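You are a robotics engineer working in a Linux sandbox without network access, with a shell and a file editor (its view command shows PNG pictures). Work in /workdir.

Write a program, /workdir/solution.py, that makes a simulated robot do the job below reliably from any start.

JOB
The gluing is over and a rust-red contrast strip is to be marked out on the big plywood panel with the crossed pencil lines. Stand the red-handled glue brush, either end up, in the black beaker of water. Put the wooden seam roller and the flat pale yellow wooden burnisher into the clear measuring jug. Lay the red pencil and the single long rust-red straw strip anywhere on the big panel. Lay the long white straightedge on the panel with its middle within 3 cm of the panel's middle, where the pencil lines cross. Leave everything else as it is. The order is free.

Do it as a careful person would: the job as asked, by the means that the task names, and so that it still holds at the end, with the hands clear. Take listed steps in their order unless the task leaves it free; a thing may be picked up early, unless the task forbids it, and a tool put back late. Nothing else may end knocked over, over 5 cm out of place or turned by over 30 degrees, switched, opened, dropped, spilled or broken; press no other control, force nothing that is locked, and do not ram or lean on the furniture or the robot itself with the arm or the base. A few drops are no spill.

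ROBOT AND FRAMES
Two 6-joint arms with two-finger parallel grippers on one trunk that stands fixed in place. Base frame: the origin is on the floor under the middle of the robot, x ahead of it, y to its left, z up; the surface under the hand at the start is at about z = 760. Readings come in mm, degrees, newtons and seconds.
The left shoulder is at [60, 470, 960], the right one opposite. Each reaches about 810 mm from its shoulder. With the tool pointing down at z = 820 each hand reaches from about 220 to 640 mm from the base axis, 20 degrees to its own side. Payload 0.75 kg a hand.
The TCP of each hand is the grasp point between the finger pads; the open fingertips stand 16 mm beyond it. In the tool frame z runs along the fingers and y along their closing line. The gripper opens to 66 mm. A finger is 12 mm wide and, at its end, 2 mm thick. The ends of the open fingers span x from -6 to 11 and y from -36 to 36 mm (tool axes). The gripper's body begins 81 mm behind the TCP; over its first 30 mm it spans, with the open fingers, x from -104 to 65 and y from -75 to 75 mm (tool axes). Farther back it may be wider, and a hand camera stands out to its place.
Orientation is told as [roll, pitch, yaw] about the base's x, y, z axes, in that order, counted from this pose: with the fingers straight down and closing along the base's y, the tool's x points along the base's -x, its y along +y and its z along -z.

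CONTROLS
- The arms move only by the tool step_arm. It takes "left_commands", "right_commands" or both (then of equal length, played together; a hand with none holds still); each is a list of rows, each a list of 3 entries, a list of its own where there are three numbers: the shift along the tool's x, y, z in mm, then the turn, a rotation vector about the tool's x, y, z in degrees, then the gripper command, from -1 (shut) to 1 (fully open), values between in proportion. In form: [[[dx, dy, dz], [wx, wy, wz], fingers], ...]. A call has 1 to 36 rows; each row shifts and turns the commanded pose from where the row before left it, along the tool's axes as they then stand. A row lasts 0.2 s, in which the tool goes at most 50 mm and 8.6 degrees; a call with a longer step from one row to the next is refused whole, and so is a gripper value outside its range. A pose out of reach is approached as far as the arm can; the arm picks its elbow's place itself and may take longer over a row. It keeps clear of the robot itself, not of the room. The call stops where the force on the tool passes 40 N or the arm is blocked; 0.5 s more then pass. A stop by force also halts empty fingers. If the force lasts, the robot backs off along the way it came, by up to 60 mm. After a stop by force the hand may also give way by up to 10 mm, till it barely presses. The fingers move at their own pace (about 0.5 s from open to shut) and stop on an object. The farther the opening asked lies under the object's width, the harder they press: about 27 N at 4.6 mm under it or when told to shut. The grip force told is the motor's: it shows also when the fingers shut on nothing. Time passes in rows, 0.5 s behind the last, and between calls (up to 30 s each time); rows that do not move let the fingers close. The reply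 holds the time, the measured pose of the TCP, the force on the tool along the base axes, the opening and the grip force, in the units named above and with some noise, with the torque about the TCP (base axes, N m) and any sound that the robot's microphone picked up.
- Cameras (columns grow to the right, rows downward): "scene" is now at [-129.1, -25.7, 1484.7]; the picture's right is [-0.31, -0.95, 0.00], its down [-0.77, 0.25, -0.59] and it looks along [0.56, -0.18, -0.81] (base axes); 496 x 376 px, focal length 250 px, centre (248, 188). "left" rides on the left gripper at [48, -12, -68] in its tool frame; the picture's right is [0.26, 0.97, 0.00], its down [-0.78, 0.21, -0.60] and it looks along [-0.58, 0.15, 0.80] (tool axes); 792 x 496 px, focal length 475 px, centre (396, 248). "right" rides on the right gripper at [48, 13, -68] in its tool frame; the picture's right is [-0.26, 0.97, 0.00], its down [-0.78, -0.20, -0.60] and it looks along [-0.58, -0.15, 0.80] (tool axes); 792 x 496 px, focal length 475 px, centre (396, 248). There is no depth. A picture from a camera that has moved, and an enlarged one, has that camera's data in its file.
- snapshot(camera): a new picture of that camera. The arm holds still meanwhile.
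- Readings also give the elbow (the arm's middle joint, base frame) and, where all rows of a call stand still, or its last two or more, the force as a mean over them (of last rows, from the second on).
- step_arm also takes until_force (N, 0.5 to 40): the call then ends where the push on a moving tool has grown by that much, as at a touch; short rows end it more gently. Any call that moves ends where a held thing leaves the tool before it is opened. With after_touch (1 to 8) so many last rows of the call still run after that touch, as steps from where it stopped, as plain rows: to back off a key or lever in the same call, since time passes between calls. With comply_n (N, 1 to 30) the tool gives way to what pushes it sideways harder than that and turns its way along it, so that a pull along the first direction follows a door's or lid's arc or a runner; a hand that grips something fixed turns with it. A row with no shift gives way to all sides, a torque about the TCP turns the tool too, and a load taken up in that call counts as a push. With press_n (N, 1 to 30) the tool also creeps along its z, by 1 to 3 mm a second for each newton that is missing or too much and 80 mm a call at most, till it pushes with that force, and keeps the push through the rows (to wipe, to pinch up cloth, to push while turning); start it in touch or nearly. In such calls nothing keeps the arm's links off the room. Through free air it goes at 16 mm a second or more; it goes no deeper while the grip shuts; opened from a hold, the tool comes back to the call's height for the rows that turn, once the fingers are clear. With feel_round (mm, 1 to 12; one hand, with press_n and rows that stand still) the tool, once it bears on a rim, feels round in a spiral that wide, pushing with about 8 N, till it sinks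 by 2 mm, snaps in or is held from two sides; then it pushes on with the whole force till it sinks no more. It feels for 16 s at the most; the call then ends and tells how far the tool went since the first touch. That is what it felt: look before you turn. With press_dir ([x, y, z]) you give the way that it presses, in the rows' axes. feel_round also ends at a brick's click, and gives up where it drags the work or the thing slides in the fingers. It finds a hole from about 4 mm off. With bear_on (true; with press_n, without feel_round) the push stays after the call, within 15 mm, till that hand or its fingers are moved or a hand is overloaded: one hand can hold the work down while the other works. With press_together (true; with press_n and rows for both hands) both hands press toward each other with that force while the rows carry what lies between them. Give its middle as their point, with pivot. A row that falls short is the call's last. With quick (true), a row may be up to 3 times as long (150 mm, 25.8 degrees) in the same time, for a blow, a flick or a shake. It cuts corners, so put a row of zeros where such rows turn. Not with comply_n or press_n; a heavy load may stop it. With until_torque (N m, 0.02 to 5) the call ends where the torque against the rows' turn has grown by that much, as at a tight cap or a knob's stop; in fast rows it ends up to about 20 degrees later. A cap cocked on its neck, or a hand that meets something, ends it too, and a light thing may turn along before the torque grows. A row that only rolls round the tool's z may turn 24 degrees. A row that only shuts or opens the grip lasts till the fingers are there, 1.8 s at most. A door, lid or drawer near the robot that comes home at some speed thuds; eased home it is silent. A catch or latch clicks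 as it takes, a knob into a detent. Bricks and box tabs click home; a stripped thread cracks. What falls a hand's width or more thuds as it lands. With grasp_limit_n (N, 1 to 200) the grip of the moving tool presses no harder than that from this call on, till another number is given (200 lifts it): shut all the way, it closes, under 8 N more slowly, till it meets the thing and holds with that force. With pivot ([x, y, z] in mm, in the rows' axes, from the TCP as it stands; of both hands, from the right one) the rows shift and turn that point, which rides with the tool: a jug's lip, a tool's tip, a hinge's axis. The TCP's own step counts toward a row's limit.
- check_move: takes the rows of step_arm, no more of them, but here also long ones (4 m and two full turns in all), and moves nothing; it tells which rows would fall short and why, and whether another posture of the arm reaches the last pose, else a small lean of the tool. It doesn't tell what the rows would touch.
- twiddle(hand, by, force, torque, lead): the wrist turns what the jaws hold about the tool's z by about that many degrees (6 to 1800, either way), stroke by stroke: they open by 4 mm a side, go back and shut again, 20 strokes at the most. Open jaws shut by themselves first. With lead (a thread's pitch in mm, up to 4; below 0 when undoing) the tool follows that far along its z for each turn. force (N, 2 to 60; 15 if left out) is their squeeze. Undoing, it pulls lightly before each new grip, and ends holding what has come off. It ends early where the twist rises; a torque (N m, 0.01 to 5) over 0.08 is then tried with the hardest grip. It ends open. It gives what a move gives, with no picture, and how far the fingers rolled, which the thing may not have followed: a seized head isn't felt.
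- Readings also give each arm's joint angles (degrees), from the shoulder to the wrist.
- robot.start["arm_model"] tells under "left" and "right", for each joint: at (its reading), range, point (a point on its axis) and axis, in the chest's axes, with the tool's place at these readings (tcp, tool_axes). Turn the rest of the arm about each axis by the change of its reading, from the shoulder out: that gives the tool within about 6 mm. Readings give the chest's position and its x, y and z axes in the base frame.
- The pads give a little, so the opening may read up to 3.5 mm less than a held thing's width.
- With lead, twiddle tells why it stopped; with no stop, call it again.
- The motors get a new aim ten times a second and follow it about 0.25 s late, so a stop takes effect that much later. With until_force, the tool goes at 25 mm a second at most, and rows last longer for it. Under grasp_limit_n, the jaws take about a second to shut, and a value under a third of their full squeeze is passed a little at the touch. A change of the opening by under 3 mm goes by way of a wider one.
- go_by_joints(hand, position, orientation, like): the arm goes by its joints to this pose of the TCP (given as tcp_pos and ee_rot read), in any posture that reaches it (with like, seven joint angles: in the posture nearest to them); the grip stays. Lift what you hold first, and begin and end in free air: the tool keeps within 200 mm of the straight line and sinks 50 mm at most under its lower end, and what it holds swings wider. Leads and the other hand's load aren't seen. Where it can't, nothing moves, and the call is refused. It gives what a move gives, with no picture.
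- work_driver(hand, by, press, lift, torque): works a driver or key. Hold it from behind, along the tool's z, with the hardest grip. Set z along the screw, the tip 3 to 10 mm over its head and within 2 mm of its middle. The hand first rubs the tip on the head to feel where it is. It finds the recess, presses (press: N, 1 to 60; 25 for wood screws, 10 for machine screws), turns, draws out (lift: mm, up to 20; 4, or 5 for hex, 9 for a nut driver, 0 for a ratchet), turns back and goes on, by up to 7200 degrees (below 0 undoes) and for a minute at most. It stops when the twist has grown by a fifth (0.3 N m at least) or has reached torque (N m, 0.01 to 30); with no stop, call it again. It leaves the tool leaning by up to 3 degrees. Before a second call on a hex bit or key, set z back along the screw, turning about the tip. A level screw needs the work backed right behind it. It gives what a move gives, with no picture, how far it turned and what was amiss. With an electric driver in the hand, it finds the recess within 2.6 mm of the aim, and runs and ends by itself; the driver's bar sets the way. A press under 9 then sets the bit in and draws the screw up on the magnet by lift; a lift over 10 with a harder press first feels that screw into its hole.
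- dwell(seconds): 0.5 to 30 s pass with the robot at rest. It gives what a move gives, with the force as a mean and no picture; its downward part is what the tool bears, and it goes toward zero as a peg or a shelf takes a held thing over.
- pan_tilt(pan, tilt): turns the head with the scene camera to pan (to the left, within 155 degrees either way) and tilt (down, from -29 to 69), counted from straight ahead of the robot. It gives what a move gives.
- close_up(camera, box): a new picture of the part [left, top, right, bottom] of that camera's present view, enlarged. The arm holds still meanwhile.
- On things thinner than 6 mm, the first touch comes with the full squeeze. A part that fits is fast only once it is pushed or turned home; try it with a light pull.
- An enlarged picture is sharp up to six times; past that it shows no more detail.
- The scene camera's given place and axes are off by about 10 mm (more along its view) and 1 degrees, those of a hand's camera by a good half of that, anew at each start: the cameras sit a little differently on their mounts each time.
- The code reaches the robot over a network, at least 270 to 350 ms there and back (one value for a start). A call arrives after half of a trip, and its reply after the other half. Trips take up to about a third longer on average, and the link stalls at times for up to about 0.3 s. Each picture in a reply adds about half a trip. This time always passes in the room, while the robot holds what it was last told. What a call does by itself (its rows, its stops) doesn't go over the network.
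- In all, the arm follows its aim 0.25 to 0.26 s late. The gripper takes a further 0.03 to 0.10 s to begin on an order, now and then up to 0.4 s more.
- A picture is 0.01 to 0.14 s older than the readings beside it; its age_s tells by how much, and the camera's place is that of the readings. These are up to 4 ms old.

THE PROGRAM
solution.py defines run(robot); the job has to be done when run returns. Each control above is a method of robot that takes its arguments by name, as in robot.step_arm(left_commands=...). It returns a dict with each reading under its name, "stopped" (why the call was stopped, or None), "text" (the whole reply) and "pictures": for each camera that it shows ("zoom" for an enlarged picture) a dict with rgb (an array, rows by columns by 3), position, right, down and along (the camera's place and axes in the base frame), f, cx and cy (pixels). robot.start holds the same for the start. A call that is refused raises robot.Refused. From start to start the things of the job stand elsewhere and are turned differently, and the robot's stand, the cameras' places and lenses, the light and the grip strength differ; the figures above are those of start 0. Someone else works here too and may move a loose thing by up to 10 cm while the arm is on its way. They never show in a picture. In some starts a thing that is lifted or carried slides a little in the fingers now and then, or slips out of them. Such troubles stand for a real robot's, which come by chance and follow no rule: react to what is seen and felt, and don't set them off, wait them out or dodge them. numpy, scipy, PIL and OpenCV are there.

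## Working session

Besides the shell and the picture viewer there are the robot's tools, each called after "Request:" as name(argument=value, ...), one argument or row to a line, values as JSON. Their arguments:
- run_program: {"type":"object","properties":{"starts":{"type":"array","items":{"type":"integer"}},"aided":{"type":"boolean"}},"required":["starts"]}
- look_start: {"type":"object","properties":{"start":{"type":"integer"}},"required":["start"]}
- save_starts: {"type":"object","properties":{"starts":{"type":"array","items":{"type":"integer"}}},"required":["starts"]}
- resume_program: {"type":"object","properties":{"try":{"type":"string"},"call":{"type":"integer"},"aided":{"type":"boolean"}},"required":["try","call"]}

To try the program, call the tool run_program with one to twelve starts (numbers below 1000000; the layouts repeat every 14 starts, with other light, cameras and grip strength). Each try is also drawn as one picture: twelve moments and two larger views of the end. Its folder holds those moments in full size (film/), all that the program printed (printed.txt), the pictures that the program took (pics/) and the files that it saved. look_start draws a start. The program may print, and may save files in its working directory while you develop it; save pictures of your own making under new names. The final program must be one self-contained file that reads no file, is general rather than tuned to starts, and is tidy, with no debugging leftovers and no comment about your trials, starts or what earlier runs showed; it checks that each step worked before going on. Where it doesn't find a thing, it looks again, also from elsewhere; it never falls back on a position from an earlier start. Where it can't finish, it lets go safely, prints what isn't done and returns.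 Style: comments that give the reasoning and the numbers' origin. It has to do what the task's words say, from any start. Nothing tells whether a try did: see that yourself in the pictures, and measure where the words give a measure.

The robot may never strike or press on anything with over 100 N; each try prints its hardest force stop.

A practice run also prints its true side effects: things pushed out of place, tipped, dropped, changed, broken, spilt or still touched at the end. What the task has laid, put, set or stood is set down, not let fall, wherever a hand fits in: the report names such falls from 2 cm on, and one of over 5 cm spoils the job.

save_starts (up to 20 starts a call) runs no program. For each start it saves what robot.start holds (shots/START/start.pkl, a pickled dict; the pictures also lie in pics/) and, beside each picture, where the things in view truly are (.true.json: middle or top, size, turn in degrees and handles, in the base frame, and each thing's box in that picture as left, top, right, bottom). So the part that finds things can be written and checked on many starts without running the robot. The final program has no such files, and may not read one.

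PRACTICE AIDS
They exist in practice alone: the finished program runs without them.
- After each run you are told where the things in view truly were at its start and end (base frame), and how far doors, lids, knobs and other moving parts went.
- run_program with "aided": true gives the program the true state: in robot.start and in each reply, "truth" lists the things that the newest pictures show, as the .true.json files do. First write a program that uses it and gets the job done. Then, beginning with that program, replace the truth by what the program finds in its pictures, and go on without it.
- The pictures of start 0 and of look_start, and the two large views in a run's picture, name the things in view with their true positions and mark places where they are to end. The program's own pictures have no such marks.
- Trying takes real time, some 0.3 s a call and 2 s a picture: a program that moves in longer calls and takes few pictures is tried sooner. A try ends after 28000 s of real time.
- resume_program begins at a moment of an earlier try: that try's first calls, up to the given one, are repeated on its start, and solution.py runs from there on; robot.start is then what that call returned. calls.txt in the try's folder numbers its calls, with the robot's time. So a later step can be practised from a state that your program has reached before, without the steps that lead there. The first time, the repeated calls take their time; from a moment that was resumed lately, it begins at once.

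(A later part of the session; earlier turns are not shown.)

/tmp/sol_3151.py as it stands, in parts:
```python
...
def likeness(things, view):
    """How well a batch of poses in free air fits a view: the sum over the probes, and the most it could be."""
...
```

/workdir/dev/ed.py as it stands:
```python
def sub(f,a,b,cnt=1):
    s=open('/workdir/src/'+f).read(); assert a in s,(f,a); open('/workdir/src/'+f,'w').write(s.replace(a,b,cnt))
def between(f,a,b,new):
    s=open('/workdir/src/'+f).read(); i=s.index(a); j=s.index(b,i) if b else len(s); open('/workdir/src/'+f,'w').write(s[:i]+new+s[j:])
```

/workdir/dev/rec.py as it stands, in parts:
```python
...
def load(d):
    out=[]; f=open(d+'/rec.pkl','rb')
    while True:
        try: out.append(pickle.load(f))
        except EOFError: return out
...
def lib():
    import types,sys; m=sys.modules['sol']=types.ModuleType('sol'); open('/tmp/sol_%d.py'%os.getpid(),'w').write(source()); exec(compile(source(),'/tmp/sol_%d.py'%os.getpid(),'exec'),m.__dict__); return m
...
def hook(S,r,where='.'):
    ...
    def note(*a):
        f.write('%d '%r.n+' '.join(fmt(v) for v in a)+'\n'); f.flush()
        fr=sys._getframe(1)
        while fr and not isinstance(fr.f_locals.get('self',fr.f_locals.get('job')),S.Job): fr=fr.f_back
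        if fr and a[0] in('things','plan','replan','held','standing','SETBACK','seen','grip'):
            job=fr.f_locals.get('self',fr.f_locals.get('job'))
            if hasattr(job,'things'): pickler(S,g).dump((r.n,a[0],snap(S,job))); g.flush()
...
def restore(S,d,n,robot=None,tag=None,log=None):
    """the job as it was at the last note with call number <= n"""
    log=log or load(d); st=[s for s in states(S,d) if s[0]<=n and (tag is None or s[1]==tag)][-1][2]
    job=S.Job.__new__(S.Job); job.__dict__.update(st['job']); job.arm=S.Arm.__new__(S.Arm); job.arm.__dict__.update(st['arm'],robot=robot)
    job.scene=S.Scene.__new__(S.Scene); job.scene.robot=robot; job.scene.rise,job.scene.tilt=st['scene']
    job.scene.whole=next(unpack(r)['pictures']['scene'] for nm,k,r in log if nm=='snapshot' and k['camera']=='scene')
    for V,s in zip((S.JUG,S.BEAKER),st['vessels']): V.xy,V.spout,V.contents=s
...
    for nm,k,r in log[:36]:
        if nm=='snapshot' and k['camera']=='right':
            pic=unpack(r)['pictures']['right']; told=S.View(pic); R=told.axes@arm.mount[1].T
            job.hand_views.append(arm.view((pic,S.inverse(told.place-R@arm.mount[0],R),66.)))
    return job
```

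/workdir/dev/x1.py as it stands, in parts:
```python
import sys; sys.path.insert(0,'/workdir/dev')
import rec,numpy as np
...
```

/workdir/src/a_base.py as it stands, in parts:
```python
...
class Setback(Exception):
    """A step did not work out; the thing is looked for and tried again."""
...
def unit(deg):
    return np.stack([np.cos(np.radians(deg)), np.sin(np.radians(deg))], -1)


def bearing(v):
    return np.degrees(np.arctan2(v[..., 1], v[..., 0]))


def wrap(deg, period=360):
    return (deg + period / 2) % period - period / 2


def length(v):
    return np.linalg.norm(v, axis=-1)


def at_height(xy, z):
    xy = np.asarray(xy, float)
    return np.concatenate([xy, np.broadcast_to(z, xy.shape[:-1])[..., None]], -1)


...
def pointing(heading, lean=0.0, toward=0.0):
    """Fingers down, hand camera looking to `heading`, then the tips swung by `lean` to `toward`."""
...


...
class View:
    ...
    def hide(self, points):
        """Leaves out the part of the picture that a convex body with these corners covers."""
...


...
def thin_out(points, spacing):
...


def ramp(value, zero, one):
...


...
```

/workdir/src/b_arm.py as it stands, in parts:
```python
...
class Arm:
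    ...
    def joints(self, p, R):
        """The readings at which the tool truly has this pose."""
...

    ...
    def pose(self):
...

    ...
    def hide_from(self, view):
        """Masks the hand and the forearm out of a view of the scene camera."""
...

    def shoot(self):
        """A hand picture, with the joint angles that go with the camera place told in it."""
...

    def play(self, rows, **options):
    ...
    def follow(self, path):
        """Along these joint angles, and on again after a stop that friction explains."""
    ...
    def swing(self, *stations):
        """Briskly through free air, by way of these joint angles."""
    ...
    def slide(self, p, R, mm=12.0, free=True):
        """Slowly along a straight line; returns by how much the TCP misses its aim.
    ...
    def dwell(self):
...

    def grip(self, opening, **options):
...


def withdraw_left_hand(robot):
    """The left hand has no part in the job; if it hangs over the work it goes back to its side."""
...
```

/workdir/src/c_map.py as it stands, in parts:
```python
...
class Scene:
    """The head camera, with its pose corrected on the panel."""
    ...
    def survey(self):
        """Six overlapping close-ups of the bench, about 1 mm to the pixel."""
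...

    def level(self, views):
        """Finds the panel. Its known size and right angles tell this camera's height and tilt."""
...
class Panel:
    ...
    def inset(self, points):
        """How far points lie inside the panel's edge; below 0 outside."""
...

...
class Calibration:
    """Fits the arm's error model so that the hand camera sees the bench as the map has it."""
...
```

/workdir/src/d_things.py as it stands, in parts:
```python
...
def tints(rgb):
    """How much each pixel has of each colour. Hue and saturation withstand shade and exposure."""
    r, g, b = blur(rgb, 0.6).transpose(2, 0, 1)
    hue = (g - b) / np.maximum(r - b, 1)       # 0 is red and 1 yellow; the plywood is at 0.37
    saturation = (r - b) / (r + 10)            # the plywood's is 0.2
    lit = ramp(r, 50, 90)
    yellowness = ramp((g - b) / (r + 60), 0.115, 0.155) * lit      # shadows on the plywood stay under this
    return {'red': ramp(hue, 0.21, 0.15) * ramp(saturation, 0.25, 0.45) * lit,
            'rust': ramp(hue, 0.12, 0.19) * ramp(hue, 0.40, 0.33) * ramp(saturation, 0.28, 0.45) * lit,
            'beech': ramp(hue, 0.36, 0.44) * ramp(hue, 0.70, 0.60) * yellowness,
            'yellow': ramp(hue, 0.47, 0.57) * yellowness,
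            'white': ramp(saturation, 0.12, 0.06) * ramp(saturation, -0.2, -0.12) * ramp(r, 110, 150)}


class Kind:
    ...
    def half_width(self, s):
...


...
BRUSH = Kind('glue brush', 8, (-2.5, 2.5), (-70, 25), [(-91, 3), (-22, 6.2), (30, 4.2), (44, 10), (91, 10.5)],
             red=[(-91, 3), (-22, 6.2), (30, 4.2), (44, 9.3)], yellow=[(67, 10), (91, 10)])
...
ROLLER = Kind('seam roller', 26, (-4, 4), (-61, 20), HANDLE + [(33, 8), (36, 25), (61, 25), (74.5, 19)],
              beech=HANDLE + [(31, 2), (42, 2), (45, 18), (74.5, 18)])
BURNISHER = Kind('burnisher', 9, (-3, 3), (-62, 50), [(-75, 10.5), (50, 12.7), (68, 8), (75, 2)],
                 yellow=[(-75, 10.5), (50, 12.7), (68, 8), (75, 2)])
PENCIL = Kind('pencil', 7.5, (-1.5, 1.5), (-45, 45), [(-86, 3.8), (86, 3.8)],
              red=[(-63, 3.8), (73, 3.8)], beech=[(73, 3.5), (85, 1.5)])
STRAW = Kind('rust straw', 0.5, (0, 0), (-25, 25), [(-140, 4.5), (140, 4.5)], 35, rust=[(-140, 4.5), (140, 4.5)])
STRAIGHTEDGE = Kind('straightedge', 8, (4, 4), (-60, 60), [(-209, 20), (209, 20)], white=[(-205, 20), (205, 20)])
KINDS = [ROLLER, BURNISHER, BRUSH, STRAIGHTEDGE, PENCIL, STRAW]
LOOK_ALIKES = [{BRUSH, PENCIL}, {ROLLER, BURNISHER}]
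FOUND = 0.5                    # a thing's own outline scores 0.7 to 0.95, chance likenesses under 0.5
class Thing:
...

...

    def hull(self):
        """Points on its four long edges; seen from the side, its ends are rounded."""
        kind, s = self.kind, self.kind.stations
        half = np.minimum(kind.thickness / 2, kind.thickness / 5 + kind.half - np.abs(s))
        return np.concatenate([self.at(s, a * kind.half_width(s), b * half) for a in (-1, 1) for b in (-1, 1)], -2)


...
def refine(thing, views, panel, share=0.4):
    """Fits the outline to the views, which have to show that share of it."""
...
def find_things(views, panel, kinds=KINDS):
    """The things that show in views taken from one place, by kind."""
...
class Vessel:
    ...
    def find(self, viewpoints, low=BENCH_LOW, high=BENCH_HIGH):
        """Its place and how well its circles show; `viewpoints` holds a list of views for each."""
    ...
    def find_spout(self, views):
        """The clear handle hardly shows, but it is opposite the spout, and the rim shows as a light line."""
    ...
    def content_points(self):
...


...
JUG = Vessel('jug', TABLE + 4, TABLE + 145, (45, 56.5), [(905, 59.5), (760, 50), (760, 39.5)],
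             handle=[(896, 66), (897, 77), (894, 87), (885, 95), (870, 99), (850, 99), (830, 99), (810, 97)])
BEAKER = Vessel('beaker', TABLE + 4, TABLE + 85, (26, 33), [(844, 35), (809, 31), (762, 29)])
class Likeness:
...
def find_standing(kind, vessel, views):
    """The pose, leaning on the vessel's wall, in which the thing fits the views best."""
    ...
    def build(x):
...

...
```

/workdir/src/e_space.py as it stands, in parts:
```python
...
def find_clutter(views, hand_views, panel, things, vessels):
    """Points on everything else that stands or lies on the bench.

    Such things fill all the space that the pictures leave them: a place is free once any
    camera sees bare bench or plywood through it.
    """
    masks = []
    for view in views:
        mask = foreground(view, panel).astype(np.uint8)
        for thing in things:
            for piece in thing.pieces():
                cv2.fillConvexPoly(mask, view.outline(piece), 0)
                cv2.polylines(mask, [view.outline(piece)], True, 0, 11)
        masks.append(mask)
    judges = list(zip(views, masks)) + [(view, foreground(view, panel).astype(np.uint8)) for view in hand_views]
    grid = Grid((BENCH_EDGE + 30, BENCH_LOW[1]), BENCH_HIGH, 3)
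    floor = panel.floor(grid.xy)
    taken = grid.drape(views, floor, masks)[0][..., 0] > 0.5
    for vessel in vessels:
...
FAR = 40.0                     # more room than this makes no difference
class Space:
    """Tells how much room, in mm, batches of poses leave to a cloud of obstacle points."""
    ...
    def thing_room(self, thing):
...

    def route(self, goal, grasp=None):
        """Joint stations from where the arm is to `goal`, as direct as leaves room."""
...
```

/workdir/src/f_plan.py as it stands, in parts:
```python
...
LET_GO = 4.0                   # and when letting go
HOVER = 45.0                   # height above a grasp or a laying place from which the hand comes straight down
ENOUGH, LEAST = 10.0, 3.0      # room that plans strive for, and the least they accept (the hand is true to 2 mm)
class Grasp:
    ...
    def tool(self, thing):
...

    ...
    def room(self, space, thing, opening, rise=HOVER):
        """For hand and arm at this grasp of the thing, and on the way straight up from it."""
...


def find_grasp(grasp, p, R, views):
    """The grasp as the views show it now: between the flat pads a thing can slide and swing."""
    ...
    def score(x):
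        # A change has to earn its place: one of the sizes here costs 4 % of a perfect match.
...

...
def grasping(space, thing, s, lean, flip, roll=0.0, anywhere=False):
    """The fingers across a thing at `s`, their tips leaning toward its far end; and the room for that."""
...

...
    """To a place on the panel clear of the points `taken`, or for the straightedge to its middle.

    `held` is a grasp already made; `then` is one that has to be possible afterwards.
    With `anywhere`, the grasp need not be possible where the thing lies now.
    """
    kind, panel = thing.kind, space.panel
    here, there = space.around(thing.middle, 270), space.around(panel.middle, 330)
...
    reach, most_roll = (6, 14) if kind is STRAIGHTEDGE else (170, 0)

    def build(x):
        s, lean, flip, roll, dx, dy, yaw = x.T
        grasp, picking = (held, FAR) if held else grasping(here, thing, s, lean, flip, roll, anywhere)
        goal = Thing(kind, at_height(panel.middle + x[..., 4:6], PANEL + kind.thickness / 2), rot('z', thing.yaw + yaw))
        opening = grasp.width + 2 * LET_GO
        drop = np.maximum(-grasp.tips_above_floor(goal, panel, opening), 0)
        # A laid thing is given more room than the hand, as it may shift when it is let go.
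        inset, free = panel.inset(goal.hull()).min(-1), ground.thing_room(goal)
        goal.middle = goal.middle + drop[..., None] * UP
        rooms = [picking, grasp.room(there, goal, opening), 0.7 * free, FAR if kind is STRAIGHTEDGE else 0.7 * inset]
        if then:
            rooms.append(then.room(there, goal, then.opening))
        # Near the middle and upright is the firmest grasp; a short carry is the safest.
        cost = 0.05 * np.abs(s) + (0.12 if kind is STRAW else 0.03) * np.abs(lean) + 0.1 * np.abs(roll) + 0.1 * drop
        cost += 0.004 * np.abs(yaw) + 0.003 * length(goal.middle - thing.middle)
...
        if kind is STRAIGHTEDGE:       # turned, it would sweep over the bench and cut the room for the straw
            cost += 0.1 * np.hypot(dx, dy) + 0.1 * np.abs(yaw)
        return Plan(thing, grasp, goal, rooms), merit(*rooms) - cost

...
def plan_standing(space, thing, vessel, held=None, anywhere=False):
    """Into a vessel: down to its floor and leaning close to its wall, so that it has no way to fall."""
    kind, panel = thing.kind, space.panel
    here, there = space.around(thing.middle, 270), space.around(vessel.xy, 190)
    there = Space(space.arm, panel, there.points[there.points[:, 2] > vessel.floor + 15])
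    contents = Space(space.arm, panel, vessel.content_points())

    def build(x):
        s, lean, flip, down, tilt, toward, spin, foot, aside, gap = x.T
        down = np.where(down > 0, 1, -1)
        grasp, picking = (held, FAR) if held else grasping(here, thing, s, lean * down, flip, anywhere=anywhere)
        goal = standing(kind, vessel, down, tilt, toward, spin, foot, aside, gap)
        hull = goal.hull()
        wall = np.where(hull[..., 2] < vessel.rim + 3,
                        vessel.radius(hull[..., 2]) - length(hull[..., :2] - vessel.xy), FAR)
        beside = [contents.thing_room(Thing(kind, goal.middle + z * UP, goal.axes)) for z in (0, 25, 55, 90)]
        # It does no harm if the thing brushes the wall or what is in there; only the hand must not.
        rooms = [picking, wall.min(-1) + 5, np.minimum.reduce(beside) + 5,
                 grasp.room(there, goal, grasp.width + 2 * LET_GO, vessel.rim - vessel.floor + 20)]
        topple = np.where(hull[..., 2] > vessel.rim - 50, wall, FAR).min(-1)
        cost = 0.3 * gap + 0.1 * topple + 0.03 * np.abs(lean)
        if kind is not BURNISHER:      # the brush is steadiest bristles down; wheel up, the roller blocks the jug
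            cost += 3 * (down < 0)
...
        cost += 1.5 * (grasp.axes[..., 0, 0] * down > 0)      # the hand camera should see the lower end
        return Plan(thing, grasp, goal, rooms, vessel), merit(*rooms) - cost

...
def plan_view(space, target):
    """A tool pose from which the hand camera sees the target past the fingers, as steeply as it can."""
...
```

```bash
cd /workdir; cat /tmp/o1 /tmp/o2 | tail -n +5 | grep -v "^[789] \|^10 "; python3 - <<'E'
import sys; sys.path.insert(0,'dev')
from ed import *
sub('d_things.py','''            red = ramp((r - g) / (r + 12), 0.4, 0.55)
            wood = ramp((g - b) / (r + 25), 0.14, 0.22) * ramp((g - b) / np.maximum(r - b, 1), 0.33, 0.43)
''','''            hue = (g - b) / np.maximum(r - b, 1)
            red = ramp((r - g) / (r + 12), 0.2, 0.3) * ramp(hue, 0.26, 0.18)
            wood = ramp((g - b) / (r + 25), 0.14, 0.22) * ramp(hue, 0.33, 0.43)
''')
sub('d_things.py','''    def hull(self):''','''    def pieces(self):
        """Its hull in four lengths, each of them about convex."""
        return np.array_split(self.hull().reshape(4, -1, 3), 4, axis=1)

    def hull(self):''')
sub('e_space.py','np.array_split(thing.hull().reshape(4, -1, 3), 4, axis=1)','thing.pieces()')
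between('f_plan.py','    # The straightedge has no choice of place','    reach, most_roll','''    # It had better not lie on the flat straws of the marquetry, but it may.
    z = there.points[:, 2] - PANEL
    flat = Space(space.arm, panel, there.points[z < 16])
    ground = Space(space.arm, panel, np.concatenate([there.points[(z >= 16) & (z < 70)], taken]))
''')
sub('f_plan.py',"0.003 * length(goal.middle - thing.middle) + 0.02 * (FAR - free)","0.003 * length(goal.middle - thing.middle)\n        cost += 0.02 * (FAR - free) + 0.15 * np.maximum(ENOUGH - flat.thing_room(goal), 0)")
sub('f_plan.py','''        cost += 1.5 * (grasp''','''        if vessel is BEAKER:       # the hand should not hide it from the head
            cost += np.maximum(unit(toward) @ unit(bearing(vessel.xy)) + 0.3, 0)
        cost += 1.5 * (grasp''')
sub('f_plan.py',"return likeness(build(x)) - 0.02 * np.sqrt(1 + ((x / [8, 4, 2, 6]) ** 2).sum(-1))","return likeness(build(x)) - 0.04 * length(x / [8, 4, 2, 6])")
sub('f_plan.py',"costs 2 % of a perfect match","costs 4 % of a perfect match")
E
cat > src/g_job.py <<'E'

# ---------------------------------------------------------------- the job

VESSEL_FOR = {ROLLER: JUG, BURNISHER: JUG, BRUSH: BEAKER}
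# The tools are cleared off first. Of the things to be laid, the longer need the more room.
ORDER = [ROLLER, BURNISHER, BRUSH, STRAIGHTEDGE, STRAW, PENCIL]
GOOD = 6.0                     # a plan with this much room is taken without weighing the others
MOST_TRIES = 9                 # for each thing
VESSEL_SEEN = 0.22             # a vessel's circles score 0.3 to 0.5, chance likenesses under 0.15


class Job:
    def __init__(self, robot):
        self.arm = arm = Arm(robot)
        withdraw_left_hand(robot)
        arm.swing(arm.joints(*PARKED))
        self.scene = Scene(robot)
        views = self.scene.survey()
        self.panel = self.scene.level(views)
        calibration = Calibration(arm, [self.scene.view(view.picture) for view in views])
        calibration.run()
        arm.swing(arm.joints(*PARKED))
        self.hand_views = [arm.view(shot) for shot in calibration.shots]
        self.things, self.clutter = {}, np.zeros((0, 3))       # what lies on the bench, as last seen
        self.held = None           # the grasp on what is in the hand
        self.above = None          # the free pose from which the hand has gone down among things
        self.tries = dict.fromkeys(KINDS, 0)

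    # ------------------------------------------------------------ looking

    def space(self, without=None):
        # The straw is too flat to be in the fingers' way.
        points = [thin_out(thing.hull(), 5) for kind, thing in self.things.items() if kind not in (without, STRAW)]
        points += [part for vessel in (JUG, BEAKER) for part in (vessel.points(), vessel.content_points())]
        return Space(self.arm, self.panel, np.concatenate(points + [self.clutter]))

    def look(self):
        """Finds everything afresh; for what the head camera misses, the hand goes looking."""
        if JUG.xy is not None:
            self.travel(*PARKED)
        views = self.scene.survey()
        loose = [kind for kind in ORDER if kind not in JUG.contents and kind not in BEAKER.contents]
        self.things = find_things(views, self.panel, loose)
        note('things', [[k, t.score] for k, t in self.things.items()])
        for vessel in (JUG, BEAKER):
            self.locate(vessel, views)
        self.clutter = find_clutter(views, self.hand_views, self.panel, self.things.values(), (JUG, BEAKER))
        missing = [kind for kind in loose if kind not in self.things and self.tries[kind] < MOST_TRIES]
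        for kind in missing:
            if not self.look_for(kind) and not (kind in VESSEL_FOR and self.look_into(VESSEL_FOR[kind], kind)):
                self.tries[kind] += MOST_TRIES / 2     # so that the search is not made for ever
        if missing:
            self.clutter = find_clutter(views, self.hand_views, self.panel, self.things.values(), (JUG, BEAKER))

    def locate(self, vessel, views):
        xy, score = vessel.find([views])
        note('vessel', vessel, xy, score)
        before, vessel.xy = vessel.xy, xy
        for thing in vessel.contents.values():
            thing.middle[:2] += xy - before
        if vessel is JUG and (before is None or length(xy - before) > 10):
            vessel.spout = vessel.find_spout(views + self.hand_views)

    def look_from(self, p, R):
        self.travel(p, R)
        self.arm.grip(FULL_OPENING)
        return self.arm.view(self.arm.shoot())

    def look_for(self, kind):
        """Whether the hand camera finds the thing on the bench, and again from straight above."""
        kinds = {kind}.union(*(pair for pair in LOOK_ALIKES if kind in pair))
        for p, *orientation in Calibration.POSES:
            views = [self.look_from(np.array(p, float), pointing(*orientation))]
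            thing = find_things(views, self.panel, kinds).get(kind)
            note('look for', kind, thing and thing.score)
            if thing:
                # What stands in a vessel seems to lie somewhere else in each view.
                views = [self.look_from(*plan_view(self.space(), thing.middle))]
                thing = refine(thing, views, self.panel)
                note('again', thing.score)
                if thing.score > FOUND:
                    self.things[kind] = thing
                    return True
        return False

    def look_into(self, vessel, kind):
        """Whether the thing stands in the vessel, as seen from above and from the head."""
        middle = at_height(vessel.xy, vessel.rim - 20)
        views = [self.look_from(*plan_view(self.space(), middle))]
        self.travel(*PARKED)
        views.append(self.scene.look(middle, 170))
        for view in views:
            for piece in (piece for other in vessel.contents.values() for piece in other.pieces()):
                view.hide(piece)
        thing = find_standing(kind, vessel, views)
        note('standing', kind, thing.score, thing.middle - at_height(vessel.xy, 0))
        if thing.score > 0.1:
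            vessel.contents[kind] = thing
        return kind in vessel.contents

    def has_stayed(self, vessel):
        """Whether the head still sees the vessel where it was; if the hand hides it, the hand steps aside."""
        for aside in (False, True):
            if aside:
                self.travel(*PARKED)
            view = self.arm.hide_from(self.scene.look(at_height(vessel.xy, TABLE + 40), 220))
            xy, score = vessel.find([[view]], vessel.xy - 60, vessel.xy + 60)
            note('vessel', vessel, xy - vessel.xy, score)
            if score > VESSEL_SEEN:
                if length(xy - vessel.xy) < 3:
                    return True
                self.locate(vessel, [view])
                return False
        self.locate(vessel, self.scene.survey())
        return False

    def is_done(self, kind):
        if kind in VESSEL_FOR:
            return kind in VESSEL_FOR[kind].contents
        thing = self.things.get(kind)
        if kind is STRAIGHTEDGE:       # 30 mm are allowed, and its middle is known to about 5
            return thing is not None and length(thing.middle[:2] - self.panel.middle) < 20
        return thing is not None and self.panel.inset(thing.hull()).min() > -3

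    def is_covered(self, thing):
        """Whether another thing lies across it."""
        points = np.concatenate([np.zeros((0, 3))] + [other.hull() for other in self.things.values() if other is not thing])
        along, across, _ = np.abs((points - thing.middle) @ thing.axes).T
        return np.any((along < thing.kind.half) & (across < thing.kind.half_width(0) + 1))

    # ------------------------------------------------------------ choosing

    def plan_laying(self, thing, **grasps):
        """Clear of the other things, and of the places that longer ones will need."""
        space = self.space(thing.kind)
        taken = [np.zeros((0, 3))] + [other.hull() for kind, other in self.things.items() if kind is not thing.kind]
        if thing.kind in (PENCIL, STRAW):
            for kind in ORDER[ORDER.index(STRAIGHTEDGE):ORDER.index(thing.kind)]:
                if kind in self.things and not self.is_done(kind):
                    later = plan_laying(self.space(kind), self.things[kind], np.concatenate(taken), anywhere=True)
                    taken.append(later.goal.hull())
        return plan_laying(space, thing, np.concatenate(taken), **grasps)

    def plan(self, thing):
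        vessel = VESSEL_FOR.get(thing.kind)
        if vessel is None:
            return self.plan_laying(thing)
        space = self.space(thing.kind)
        direct = plan_standing(space, thing, vessel)
        note('direct', thing.kind, direct.room, direct.x)
        if direct.room >= GOOD or self.tries[thing.kind] > MOST_TRIES - 2:
            return direct
        # It may lie badly for the grasp that would suit the vessel; then it is first laid down anew.
        best = plan_standing(space, thing, vessel, anywhere=True)
        turning = self.plan_laying(thing, then=best.grasp)
        note('ideal', best.room, best.x, 'turning', turning.room)
        turning.room = min(turning.room, best.room - 1)
        return turning if turning.room > direct.room else direct

    def choose(self):
        """The next thing to do, or None."""
        plans = []
        for kind in ORDER:
            thing = self.things.get(kind)
            if thing and not self.is_done(kind) and self.tries[kind] < MOST_TRIES:
                if kind is STRAW and self.is_covered(thing):
                    continue
                plans.append(self.plan(thing))
                note('plan', kind, plans[-1].room, plans[-1].x)
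                if plans[-1].room >= GOOD:
                    break
        return max((plan for plan in plans if plan.room >= LEAST), key=lambda plan: plan.room, default=None)

    # ------------------------------------------------------------ moving things

    def travel(self, p, R):
        self.rise()
        space = self.space(self.held and self.held.kind)
        self.arm.swing(*space.route(self.arm.joints(p, R), self.held))

    def hover(self, p, R, height):
        """To that height above a pose. The last of the way is downward, which takes up the joints' play."""
        self.travel(p + (height + 12) * UP, R)
        self.above = (p + (height + 6) * UP, R)
        note('hover', self.arm.slide(p + height * UP, R))

    def descend(self, p, R, *heights):
        for height in heights:
            miss = self.arm.slide(p + height * UP, R)
            note('miss', height, miss)
            if miss[2] > 9:        # more than friction explains
                raise Setback('something is in the way')

    def rise(self):
        """Back up from among the things, the way the hand came."""
        above, self.above = self.above, None
        if above:
            self.arm.slide(*above, free=False)

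    def pinch(self, p, R):
        """Takes up the straw: the tips touch the bench lightly, and fold it into a ridge between them."""
        arm = self.arm
        before, z = arm.push, arm.pose[0][2]
        for step in range(1, 10):      # 1.5 mm more press the tips on by about 3.5 N
            arm.follow([arm.joints(at_height(p[:2], z - 1.5 * step), R)])
            note('touch', arm.pose[0][2] - p[2], arm.push - before)
            if arm.push > before + 3 and arm.pose[0][2] < p[2] + 4:
                break
        # A hard pinch would kink it, so the force is only raised while the tips stick on the bench.
        for force in (5, 9, 15, 25):
            arm.grip(0, grasp_limit_n=force)
            note('pinch', force, arm.opening)
            if arm.opening < 4:
                break

    def pick(self, plan):
        arm, grasp, thing, kind = self.arm, plan.grasp, plan.thing, plan.thing.kind
        self.tries[kind] += 1
        p, R = grasp.tool(thing)
        arm.grip(grasp.opening)
        self.hover(p, R, HOVER - 10)
        # It may have been moved since the last look; and from here the hand sees it more exactly.
        seen = refine(thing, [arm.view(arm.shoot())], self.panel, share=0.1)
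        shift = at_height((grasp.tool(seen)[0] - p)[:2], 0)
        along, across, _ = shift @ thing.axes
        note('seen', kind, seen.score, along, across, wrap(seen.yaw - thing.yaw))
        if seen.score < 0.25 or abs(across) > 7 or abs(along) > 12 or abs(wrap(seen.yaw - thing.yaw)) > 8:
            raise Setback('the %s is no longer where it was' % kind.name)
        p = p + shift
        self.descend(p, R, 14, 6)
        if kind is STRAW:
            self.pinch(p, R)
        else:
            note('miss', 0, arm.slide(p, R, free=False))
            arm.grip(0, grasp_limit_n=200)
        note('grip', arm.opening, grasp.width)
        # Folded, the straw is about 1.5 thick. The pads give by up to 3.5 mm, and the other things taper.
        least, most = (0.6, 6) if kind is STRAW else (0.5 * grasp.width - 1, grasp.width + 5)
        if not least < arm.opening < most:
            arm.grip(grasp.opening, grasp_limit_n=200)
            raise Setback('the fingers did not close on the %s' % kind.name)
        self.held = grasp
        self.above = (p + (HOVER + kind.droop) * UP, R)
        self.rise()
        self.check_grip()

    def check_grip(self):
        """Raises if the thing is gone. Else notes how it is held now, and tells if that has changed."""
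        arm, before = self.arm, self.held
        if arm.opening < 0.6:
            self.held = None
            raise Setback('the %s slipped out' % before.kind.name)
        if before.kind not in VESSEL_FOR:
            return False
        p, R = arm.pose
        views = [arm.view(arm.shoot(), masked=False), arm.hide_from(self.scene.look(before.load(p, R).middle, 130))]
        now = find_grasp(before, p, R, views)
        slid = length(now.load(p, R).hull() - before.load(p, R).hull()).max()
        note('slid', slid, arm.opening)
        if slid > 6:
            self.held = now
        return slid > 6

    def let_go(self):
        self.arm.grip(self.held.width + 2 * LET_GO, grasp_limit_n=200)
        self.held = None

    def lay(self, plan):
        arm, kind = self.arm, plan.thing.kind
        p, R = plan.grasp.tool(plan.goal)
        self.hover(p, R, HOVER + kind.droop - 10)
        self.check_grip()
        self.descend(p, R, 20, 8)
        note('miss', 0, arm.slide(p - UP, R, free=False))
        self.let_go()
        self.things[kind] = plan.goal
        self.rise()

    def stand(self, plan):
        arm, kind, vessel = self.arm, plan.thing.kind, plan.vessel
        p, R = plan.grasp.tool(plan.goal)
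        top = vessel.content_points()[:, 2].max(initial=vessel.rim)
        rise = top + 15 - plan.goal.hull()[:, 2].min()
        self.hover(p, R, rise)
        if not self.has_stayed(vessel):
            raise Setback('the %s is no longer where it was' % vessel.name)
        if not self.above:
            self.hover(p, R, rise)
        if self.check_grip():
            raise Setback('the %s slid in the fingers' % kind.name)
        self.descend(p, R, rise - 40, 0.4 * rise, 12)
        note('miss', 0, arm.slide(p, R, free=False))
        self.let_go()
        del self.things[kind]
        # First back along the fingers, so that they do not lift it again.
        self.above = (p - 35 * R[:, 2] + 60 * UP, R)
        arm.slide(p - 35 * R[:, 2], R, mm=8, free=False)
        if not self.look_into(vessel, kind):
            raise Setback('the %s is not to be seen in the %s' % (kind.name, vessel.name))

    def put(self, plan):
        """Takes the thing in the hand to its goal; after a slide or a setback by a new plan."""
        thing, vessel = plan.thing, plan.vessel
        for attempt in range(5):
            try:
                if self.held is not plan.grasp or attempt:
                    if vessel and attempt < 3:
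                        plan = plan_standing(self.space(thing.kind), thing, vessel, self.held)
                    if not vessel or attempt >= 3 or plan.room < LEAST:
                        plan = self.plan_laying(thing, held=self.held)
                    note('replan', plan.room, plan.x)
                return self.stand(plan) if plan.vessel else self.lay(plan)
            except Setback as setback:
                if not self.held:
                    raise
                note('SETBACK', setback)
                self.arm.dwell()
                self.check_grip()


def note(*a):
    pass


def run(robot):
    job = Job(robot)
    for _ in range(30):
        try:
            job.look()
            plan = job.choose()
            if plan is None:
                break
            job.pick(plan)
            job.put(plan)
        except Setback as setback:
            note('SETBACK', setback)
            job.held = job.held if job.arm.opening > 0.6 else None
    print('not done:', [kind.name for kind in ORDER if not job.is_done(kind)])
E
python3 - <<'E'
import sys; sys.path.insert(0,'/workdir/dev')
from ed import *
sub('f_plan.py','def plan_laying(space, thing, taken, held=None, then=None):','def plan_laying(space, thing, taken, held=None, then=None, anywhere=False):')
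sub('f_plan.py','grasping(here, thing, s, lean, flip, roll)','grasping(here, thing, s, lean, flip, roll, anywhere)')
sub('f_plan.py','''has to be possible afterwards.
''','''has to be possible afterwards.
    With `anywhere`, the grasp need not be possible where the thing lies now.
''')
sub('f_plan.py','''no way to fall.

    With `anywhere`, the grasp need not be possible where the thing lies now.
    """''','''no way to fall."""''')
E
sed -i 's/job.picks/job.tries/g' dev/p4.py; pkill -f p4.py; cd dev; sed -i "s/    job.hand_views=\[\]; arm=job.arm/    job.hand_views=[]; arm=job.arm; job.tries=getattr(job,'tries',None) or job.picks/" rec.py; python3 -c "import rec; rec.lib()"
```

```text
4 0.71 6 rolle 7.9(60,58) rolle> 9.9(62,74) g3 brush> 10.0(77,131) g0 strai 10.2(56,100) penci 13.7(96,76) straw 10.5(115,67) burni 5.7(62,61) burni> 10.0(86,79) g6 LEFT [] 207s
5 0.75 6 rolle 8.2(62,63) rolle> 10.2(86,76) g0 burni> 7.1(143,76) g6 brush> 10.0(104,152) g0 strai 10.2(61,78) penci 12.9(95,90) straw 4.7(111,62) LEFT [] 69s
6 0.70 6 rolle 8.5(70,62) rolle> 10.5(85,86) g0 brush> 10.0(93,130) g0 strai 10.0(56,81) penci 14.0(97,95) burni> 4.3(90,85) g2 LEFT ['rust straw'] 164s
11 0.61 6 burni 7.9(75,59) burni> 7.8(87,70) g6 brush> 10.0(77,132) g0 penci 10.5(123,92) straw 10.0(97,60) LEFT ['seam roller', 'straightedge'] 180s
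12 0.74 6 rolle 9.4(57,57) rolle> 10.2(82,74) g6 burni> 8.5(90,71) g11 brush> 10.0(79,131) g0 strai 10.0(55,93) penci 13.5(131,79) straw 5.0(111,67) LEFT [] 67s
13 0.65 6 rolle 8.1(61,62) rolle> 10.0(62,75) g4 burni> 7.8(102,77) g12 brush> 10.0(102,118) g0 strai 9.7(56,85) penci 14.0(105,61) straw 10.2(116,61) LEFT [] 66s
```

Request:
run_program(
  starts=[51,52,53,54],
  aided=true,
)

```text
start 51: the program ran to its end; ended at 531 s after 224 calls; force stops 0; side effects: none; picture: runs/016_start51/film.png
truly, at the start (base frame, mm): red glue brush middle [508.0, -243.0, 773.0], turned -2.0 degrees; black mixing beaker middle [350.0, -320.0, 803.0], turned 90.0 degrees; wooden seam roller middle [541.0, -144.0, 782.0], turned 90.0 degrees; measuring jug middle [355.0, 90.0, 832.0], turned -180.0 degrees; boxwood burnisher middle [381.0, -92.0, 769.0], turned -162.0 degrees; pencil middle [451.0, -481.0, 764.0], turned -1.0 degrees; pencilled plywood panel middle [549.0, -151.0, 765.0], turned 135.0 degrees; rust stock straw middle [450.0, -480.0, 760.0], its own corners [[590.0, -479.0, 762.0], [310.0, -472.0, 760.0], [310.0, -481.0, 760.0], [590.0, -488.0, 761.0]], 100% lying open; white straightedge middle [554.0, -12.0, 773.0], turned 90.0 degrees; press hand wheel middle [441.0, 585.0, 1016.0], turned to 0.0 degrees (shut 0.0, open 2088.0); mint nozzle cap middle [350.0, 300.0, 919.0], turned 90.0 degrees; press platen middle [435.0, 585.0, 858.0], slid to 0.0 (shut 0.0, open 58.0); white glue bottle middle [350.0, 300.0, 833.0], turned 90.0 degrees; trimmed straw wedge middle [404.0, -217.0, 769.0], its own corners [[478.0, -207.0, 769.0], [329.0, -222.0, 769.0], [330.0, -230.0, 769.0], [478.0, -208.0, 769.0]], 100% lying open;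 seam roller wheel middle [475.0, -150.0, 784.0], turned to -2.9 degrees (shut 0.0, open 360.0)
truly, at the end (base frame, mm): red glue brush middle [347.0, -295.0, 843.0], turned -87.0 degrees; black mixing beaker middle [350.0, -320.0, 803.0], turned 90.0 degrees; wooden seam roller middle [371.0, 104.0, 834.0], turned 127.0 degrees; measuring jug middle [355.0, 90.0, 832.0], turned -180.0 degrees; boxwood burnisher middle [358.0, 129.0, 839.0], turned -89.0 degrees; pencil middle [503.0, -257.0, 773.0], turned -178.0 degrees; pencilled plywood panel middle [549.0, -151.0, 765.0], turned 135.0 degrees; rust stock straw middle [508.0, -263.0, 770.0], its own corners [[368.0, -262.0, 771.0], [647.0, -271.0, 768.0], [647.0, -262.0, 769.0], [368.0, -253.0, 770.0]], 100% lying open; white straightedge middle [554.0, -12.0, 773.0], turned 90.0 degrees; press hand wheel middle [441.0, 585.0, 1016.0], turned to 0.0 degrees (shut 0.0, open 2088.0); mint nozzle cap middle [350.0, 300.0, 919.0], turned 90.0 degrees; press platen middle [435.0, 585.0, 858.0], slid to 0.0 (shut 0.0, open 58.0); small hammer middle [454.0, -605.0, 771.0], turned 28.0 degrees; white glue bottle middle [350.0, 300.0, 833.0], turned 90.0 degrees
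truly, parts that move: press hand wheel turns from 0 (shut) to 2088 (open) degrees: 0 at the start, 0 to 0 on the way, 0 at the end; press platen slides from 0 (shut) to 58 (open) mm: 0 at the start, 0 to 0 on the way, 0 at the end; seam roller wheel turns from 0 (shut) to 360 (open) degrees: -2.9 at the start, -93.7 to -0.1 on the way, -93.7 at the end
not done: ['straightedge', 'rust straw']

start 52: the program ran to its end; ended at 641 s after 279 calls; force stops 0; side effects: none; picture: runs/016_start52/film.png
truly, at the start (base frame, mm): red glue brush middle [557.0, -322.0, 773.0], turned -10.0 degrees; black mixing beaker middle [400.0, -370.0, 803.0], turned 90.0 degrees; wooden seam roller middle [592.0, -193.0, 782.0], turned 90.0 degrees; measuring jug middle [405.0, 40.0, 832.0], turned 180.0 degrees; boxwood burnisher middle [502.0, -170.0, 774.0], turned 90.0 degrees; pencil middle [507.0, -493.0, 764.0], turned 149.0 degrees; pencilled plywood panel middle [599.0, -201.0, 765.0], turned 135.0 degrees; rust stock straw middle [500.0, -530.0, 761.0], its own corners [[640.0, -529.0, 762.0], [360.0, -522.0, 760.0], [360.0, -531.0, 760.0], [640.0, -538.0, 762.0]], 100% lying open; white straightedge middle [572.0, -70.0, 773.0], turned 90.0 degrees; press hand wheel middle [491.0, 535.0, 1016.0], turned to 0.0 degrees (shut 0.0, open 2088.0); mint nozzle cap middle [400.0, 250.0, 919.0], turned 90.0 degrees; press platen middle [485.0, 535.0, 858.0], slid to 0.0 (shut 0.0, open 58.0); white glue bottle middle [400.0, 250.0, 833.0], turned 90.0 degrees; trimmed straw wedge middle [454.0, -267.0, 769.0], its own corners [[528.0, -257.0, 769.0], [379.0, -272.0, 769.0], [380.0, -281.0, 769.0], [528.0, -258.0, 769.0]], 100% lying open
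truly, at the end (base frame, mm): red glue brush middle [391.0, -347.0, 843.0], turned -68.0 degrees; black mixing beaker middle [400.0, -370.0, 803.0], turned 90.0 degrees; wooden seam roller middle [417.0, 51.0, 832.0], turned 155.0 degrees; measuring jug middle [405.0, 40.0, 832.0], turned 180.0 degrees; boxwood burnisher middle [396.0, 70.0, 839.0], turned 90.0 degrees; pencil middle [541.0, -306.0, 773.0], turned 180.0 degrees; pencilled plywood panel middle [600.0, -201.0, 765.0], turned 135.0 degrees; rust stock straw middle [546.0, -264.0, 772.0], its own corners [[685.0, -265.0, 769.0], [407.0, -258.0, 774.0], [407.0, -266.0, 775.0], [685.0, -274.0, 769.0]], 100% lying open; white straightedge middle [599.0, -202.0, 773.0], turned 90.0 degrees; press hand wheel middle [491.0, 535.0, 1016.0], turned to 0.0 degrees (shut 0.0, open 2088.0); mint nozzle cap middle [400.0, 250.0, 919.0], turned 90.0 degrees; press platen middle [485.0, 535.0, 858.0], slid to 0.0 (shut 0.0, open 58.0); small hammer middle [504.0, -655.0, 771.0], turned 28.0 degrees; white glue bottle middle [400.0, 250.0, 833.0], turned 90.0 degrees; trimmed straw wedge middle [454.0, -267.0, 769.0], its own corners [[529.0, -258.0, 769.0], [379.0, -272.0, 769.0], [380.0, -280.0, 769.0], [529.0, -259.0, 769.0]], 100% lying open
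truly, parts that move: press hand wheel turns from 0 (shut) to 2088 (open) degrees: 0 at the start, 0 to 0 on the way, 0 at the end; press platen slides from 0 (shut) to 58 (open) mm: 0 at the start, 0 to 0 on the way, 0 at the end; seam roller wheel turns from 0 (shut) to 360 (open) degrees: -2.4 at the start, -156.2 to -2.4 on the way, -156.2 at the end
not done: []

start 53: the program ran to its end; ended at 689 s after 301 calls; force stops 0; side effects: none; picture: runs/016_start53/film.png
truly, at the start (base frame, mm): red glue brush middle [560.0, -306.0, 773.0], turned -23.0 degrees; black mixing beaker middle [400.0, -370.0, 803.0], turned 90.0 degrees; wooden seam roller middle [592.0, -193.0, 782.0], turned 90.0 degrees; measuring jug middle [413.0, 108.0, 832.0], turned -4.0 degrees; boxwood burnisher middle [502.0, -170.0, 774.0], turned 90.0 degrees; pencil middle [464.0, -495.0, 764.0], turned 177.0 degrees; pencilled plywood panel middle [599.0, -201.0, 765.0], turned 135.0 degrees; rust stock straw middle [500.0, -530.0, 760.0], its own corners [[640.0, -529.0, 760.0], [360.0, -522.0, 760.0], [360.0, -531.0, 760.0], [640.0, -538.0, 760.0]], 100% lying open; white straightedge middle [572.0, -70.0, 773.0], turned 90.0 degrees; press hand wheel middle [491.0, 535.0, 1016.0], turned to 0.0 degrees (shut 0.0, open 2088.0); press platen middle [485.0, 535.0, 858.0], slid to 0.0 (shut 0.0, open 58.0); mint nozzle cap middle [400.0, 250.0, 919.0], turned 90.0 degrees; white glue bottle middle [400.0, 250.0, 833.0], turned 90.0 degrees; trimmed straw wedge middle [454.0, -267.0, 769.0], its own corners [[528.0, -257.0, 769.0], [379.0, -272.0, 769.0], [380.0, -281.0, 769.0], [528.0, -258.0, 769.0]], 100% lying open; seam roller wheel middle [526.0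, -199.0, 784.0], turned to -2.4 degrees (shut 0.0, open 360.0)
truly, at the end (base frame, mm): red glue brush middle [397.0, -345.0, 843.0], turned -83.0 degrees; black mixing beaker middle [400.0, -370.0, 803.0], turned 90.0 degrees; wooden seam roller middle [392.0, 119.0, 833.0], turned 170.0 degrees; measuring jug middle [413.0, 107.0, 832.0], turned -4.0 degrees; boxwood burnisher middle [412.0, 95.0, 828.0], turned 51.0 degrees; pencil middle [554.0, -310.0, 773.0], turned -177.0 degrees; pencilled plywood panel middle [600.0, -200.0, 765.0], turned 135.0 degrees; rust stock straw middle [545.0, -254.0, 772.0], its own corners [[684.0, -249.0, 771.0], [406.0, -248.0, 769.0], [405.0, -257.0, 769.0], [684.0, -258.0, 769.0]], 100% lying open; white straightedge middle [597.0, -199.0, 773.0], turned 90.0 degrees; press hand wheel middle [491.0, 535.0, 1016.0], turned to 0.0 degrees (shut 0.0, open 2088.0); press platen middle [485.0, 535.0, 858.0], slid to 0.0 (shut 0.0, open 58.0); mint nozzle cap middle [400.0, 250.0, 919.0], turned 90.0 degrees; small hammer middle [504.0, -655.0, 771.0], turned 28.0 degrees; white glue bottle middle [400.0, 250.0, 833.0], turned 90.0 degrees; trimmed straw wedge middle [454.0, -267.0, 769.0], its own corners [[528.0, -258.0, 769.0], [379.0, -271.0, 769.0], [380.0, -280.0, 769.0], [529.0, -259.0, 769.0]], 100% lying open
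truly, parts that move: press hand wheel turns from 0 (shut) to 2088 (open) degrees: 0 at the start, 0 to 0 on the way, 0 at the end; press platen slides from 0 (shut) to 58 (open) mm: 0 at the start, 0 to 0 on the way, 0 at the end; seam roller wheel turns from 0 (shut) to 360 (open) degrees: -2.4 at the start, -179.5 to -2.4 on the way, -179.1 at the end
not done: []

start 54: the program ran to its end; ended at 758 s after 334 calls; force stops 0; side effects: none; picture: runs/016_start54/film.png
truly, at the start (base frame, mm): red glue brush middle [540.0, -229.0, 773.0], turned -23.0 degrees; black mixing beaker middle [350.0, -320.0, 803.0], turned 90.0 degrees; wooden seam roller middle [541.0, -144.0, 782.0], turned 90.0 degrees; measuring jug middle [355.0, 90.0, 832.0], turned 180.0 degrees; boxwood burnisher middle [360.0, -148.0, 772.0], turned 141.0 degrees; pencil middle [365.0, -469.0, 764.0], turned 5.0 degrees; pencilled plywood panel middle [549.0, -151.0, 765.0], turned 135.0 degrees; rust stock straw middle [450.0, -480.0, 761.0], its own corners [[590.0, -479.0, 760.0], [310.0, -472.0, 760.0], [310.0, -481.0, 760.0], [590.0, -488.0, 760.0]], 100% lying open; white straightedge middle [611.0, -67.0, 773.0], turned 90.0 degrees; mint nozzle cap middle [350.0, 300.0, 919.0], turned 90.0 degrees; trimmed straw wedge middle [404.0, -217.0, 769.0], its own corners [[478.0, -207.0, 769.0], [329.0, -222.0, 769.0], [330.0, -231.0, 769.0], [478.0, -208.0, 769.0]], 100% lying open; masking tape roll middle [506.0, 90.0, 814.0], turned -70.0 degrees; seam roller wheel middle [475.0, -150.0, 784.0], turned to -2.9 degrees (shut 0.0, open 360.0); straw sliver middle [504.0, 89.0, 787.0], its own corners [[524.0, 56.0, 760.0], [482.0, 118.0, 817.0], [485.0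, 120.0, 817.0], [527.0, 58.0, 760.0]], 100% lying open; masking tape roll middle [506.0, 89.0, 778.0], turned 160.0 degrees; white glue bottle middle [350.0, 300.0, 833.0], turned 90.0 degrees
truly, at the end (base frame, mm): red glue brush middle [353.0, -295.0, 843.0], turned -97.0 degrees; black mixing beaker middle [350.0, -320.0, 803.0], turned 90.0 degrees; wooden seam roller middle [376.0, 98.0, 834.0], turned 149.0 degrees; measuring jug middle [355.0, 90.0, 832.0], turned 180.0 degrees; boxwood burnisher middle [347.0, 118.0, 838.0], turned 86.0 degrees; pencil middle [482.0, -254.0, 773.0], turned -5.0 degrees; pencilled plywood panel middle [549.0, -151.0, 765.0], turned 135.0 degrees; rust stock straw middle [461.0, -210.0, 774.0], its own corners [[598.0, -222.0, 770.0], [328.0, -175.0, 769.0], [327.0, -178.0, 778.0], [598.0, -226.0, 778.0]], 100% lying open; white straightedge middle [557.0, -143.0, 773.0], turned 66.0 degrees; mint nozzle cap middle [350.0, 300.0, 919.0], turned 90.0 degrees; small hammer middle [454.0, -605.0, 771.0], turned 28.0 degrees; white glue bottle middle [350.0, 300.0, 833.0], turned 90.0 degrees; press hand wheel middle [441.0, 585.0, 1016.0], turned to 0.0 degrees (shut 0.0, open 2088.0); masking tape roll middle [700.0, -460.0, 886.0], turned 70.0 degrees; trimmed straw wedge middle [402.0, -218.0, 769.0], its own corners [[476.0, -208.0, 769.0], [327.0, -223.0, 769.0], [328.0, -232.0, 769.0], [476.0, -209.0, 769.0]], 100% lying open; long teal straw middle [725.0, -482.0, 889.0], its own corners [[664.0, -470.0, 761.0], [799.0, -509.0, 1008.0], [802.0, -501.0, 1008.0], [667.0, -462.0, 760.0]], 91% lying open
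truly, parts that move: seam roller wheel turns from 0 (shut) to 360 (open) degrees: -2.9 at the start, -2.9 to 286.5 on the way, 190.1 at the end; press hand wheel turns from 0 (shut) to 2088 (open) degrees: 0 at the start, 0 to 0 on the way, 0 at the end
not done: []
```

```bash
cd /workdir; f(){ echo "== $1"; grep -v "vessel\|miss\|hover\|touch\|direct\|ideal\|things" runs/016_start$1/notes.txt | cut -c1-110 | awk '{ if ($2=="held") printf "%s; ", $0; else print }' | tail -n +$2; }; f 51 1; f 54 1
```

```text
== 51
39 plan roller 9.2 [0.19 -7.8 0.86 0.00 -62 -9.7 162]
43 seen roller 0.73 0.09 -0.01 0.24
47 grip 21 22
50 held [4.0 -0.23 0.20 -0.62] [0.19 0.15]; 50 slid 4.3 21
54 held [-1.6 -0.83 0.27 0.40] [0.32 0.29]; 54 slid 2.1 21
66 plan roller 10.3 [-61 22 -0.85 0.92 16.7 39 6.2 -13.5 6.5 1.3]
70 seen roller 0.75 -3.4 -0.10 -0.64
74 grip 22 22
77 held [-2.6 -1.1 -0.62 -1.1] [0.08 0.04]; 77 slid 3.2 22
83 held [3.5 -0.17 -0.45 -0.15] [0.21 0.17]; 83 slid 3.6 22
96 standing roller 0.51 [2.2 7.7 832]
103 plan burnishe 6.1 [0.05 0.86 0.15 0.00 -63 25 -180]
107 seen burnishe 0.91 3.7 -0.05 -0.28
111 grip 23 24
114 held [0.04 -0.02 -0.00 -0.02] [0.28 0.28]; 114 slid 0.06 23
118 held [1.4 -1.6 -0.63 0.76] [0.34 0.31]; 118 slid 3.0 23
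131 plan burnishe 8.2 [-62 24 -0.46 1.0 6.0 87 10.4 27 16.5 10.6]
135 seen burnishe 0.67 0.30 -0.78 0.20
139 grip 21 22
142 held [-0.01 -0.00 -0.00 -0.00] [0.07 0.07]; 142 slid 0.01 21
147 held [3.4 0.86 0.42 0.17] [0.35 0.31]; 147 slid 3.5 21
159 standing burnishe 0.32 [-12.3 40 847]
166 plan brush 10.0 [-54 0.02 -0.76 0.55 11.6 76 11.8 0.98 -9.9 0.00]
170 seen brush 0.86 -0.93 -0.49 0.35
174 grip 10.1 10.0
177 held [-0.27 -0.10 0.08 -0.66] [0.32 0.31]; 177 slid 1.6 10.1
182 held [0.43 0.13 0.05 -0.59] [0.41 0.40]; 182 slid 1.7 10.1
194 standing brush 0.36 [-3.1 27 845]
201 plan straight 2.6 [-60 26 0.46 6.6 -1.5 -0.39 0.08]
201 plan pencil 13.6 [0.18 10.1 -0.04 0.00 -49 -113 -176]
205 seen pencil 0.93 0.04 0.58 -0.57
209 grip 6.1 7.6
224 plan straight 2.6 [-60 26 0.41 6.6 0.40 -0.52 0.03]
== 54
40 plan roller 9.1 [0.34 -9.1 -0.76 0.00 -92 -138 -48]
44 seen roller 0.14 -0.51 3.4 0.60
44 SETBACK the seam roller is no longer where it was
52 plan roller 9.3 [-9.4 -26 1.0 0.00 -94 -136 154]
56 seen roller 0.76 0.27 0.69 1.8
60 grip 22 24
63 held [1.5 -0.15 0.06 -0.52] [0.19 0.17]; 63 slid 1.8 22
67 held [-2.0 -0.08 -0.02 0.91] [0.31 0.28]; 67 slid 2.5 22
79 plan roller 7.1 [20 15.2 0.16 0.00 -23 15.1 32]
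83 seen roller 0.66 -2.5 -0.88 0.35
87 grip 17.3 18.5
90 held [-2.4 -0.55 -0.14 2.7] [0.19 0.13]; 90 slid 5.7 17.4
94 held [-2.6 -0.51 -0.22 2.4] [0.21 0.16]; 94 slid 5.4 17.4
106 plan roller 10.4 [-60 23 -1.0 0.73 17.2 43 7.0 -13.7 8.7 0.00]
110 seen roller 0.68 -2.7 0.01 -0.19
114 grip 21 22
117 held [-2.6 -1.1 -0.24 -2.6] [0.10 0.07]; 117 slid 5.9 21
123 held [1.7 -0.48 0.01 -2.9] [0.22 0.19]; 123 slid 6.6 21
123 SETBACK the seam roller slid in the fingers
126 held [0.21 -0.03 0.01 -0.22] [0.22 0.22]; 126 slid 0.54 21
126 replan 10.1 [-49 11.7 -0.36 0.68 19.6 60 -10.2 -16.0 -7.4 0.00]
132 held [-0.09 -0.10 0.06 -0.60] [0.19 0.19]; 132 slid 1.4 21
145 standing roller 0.56 [8.5 2.5 830]
152 plan burnishe 8.8 [50 25 0.06 -0.17 7.9 71 28 5.1 25 12.4]
156 seen burnishe 0.94 1.2 0.32 0.26
160 grip 25 25
163 held [-0.01 -0.00 0.00 0.02] [-0.01 -0.01]; 163 slid 0.04 25
168 held [-3.1 0.45 0.59 -0.01] [0.24 0.21]; 168 slid 3.2 25
180 standing burnishe 0.29 [-23 28 839]
187 plan brush 10.0 [-57 0.02 -0.90 0.38 16.7 86 3.5 -2.6 -4.2 0.00]
191 seen brush 0.90 -2.0 -0.21 -0.08
195 grip 10.0 9.7
198 held [1.3 0.28 -0.13 -1.5] [0.40 0.37]; 198 slid 4.5 10.0
203 held [3.0 -0.08 -0.75 -1.2] [0.39 0.30]; 203 slid 4.4 10.0
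215 standing brush 0.36 [2.8 25 843]
222 plan straight 10.0 [44 -39 0.95 -0.03 4.9 5.9 -24]
226 seen straight 0.85 6.0 0.02 -0.11
230 grip 40 40
245 plan pencil 14.0 [-0.12 0.15 -0.86 0.00 -69 -103 -9.4]
249 seen pencil 0.78 -1.3 0.18 -0.99
253 grip 6.0 7.6
268 plan straw 10.2 [-2.8 0.45 1.0 0.00 -61 -62 -2.3]
272 seen straw 0.86 0.93 0.20 0.30
279 pinch 5 18.9
280 pinch 9 12.0
281 pinch 15 1.4
281 grip 1.4 9.0
296 plan straw 10.0 [0.85 -0.06 -0.21 0.00 -67 -65 6.3]
300 seen straw 0.62 -25 2.1 -2.1
300 SETBACK the rust straw is no longer where it was
308 plan straw 10.0 [0.14 -0.17 -0.94 0.00 -66 -64 6.9]
312 seen straw 0.58 -9.4 0.74 -0.91
319 pinch 5 1.3
319 grip 1.3 9.0
```

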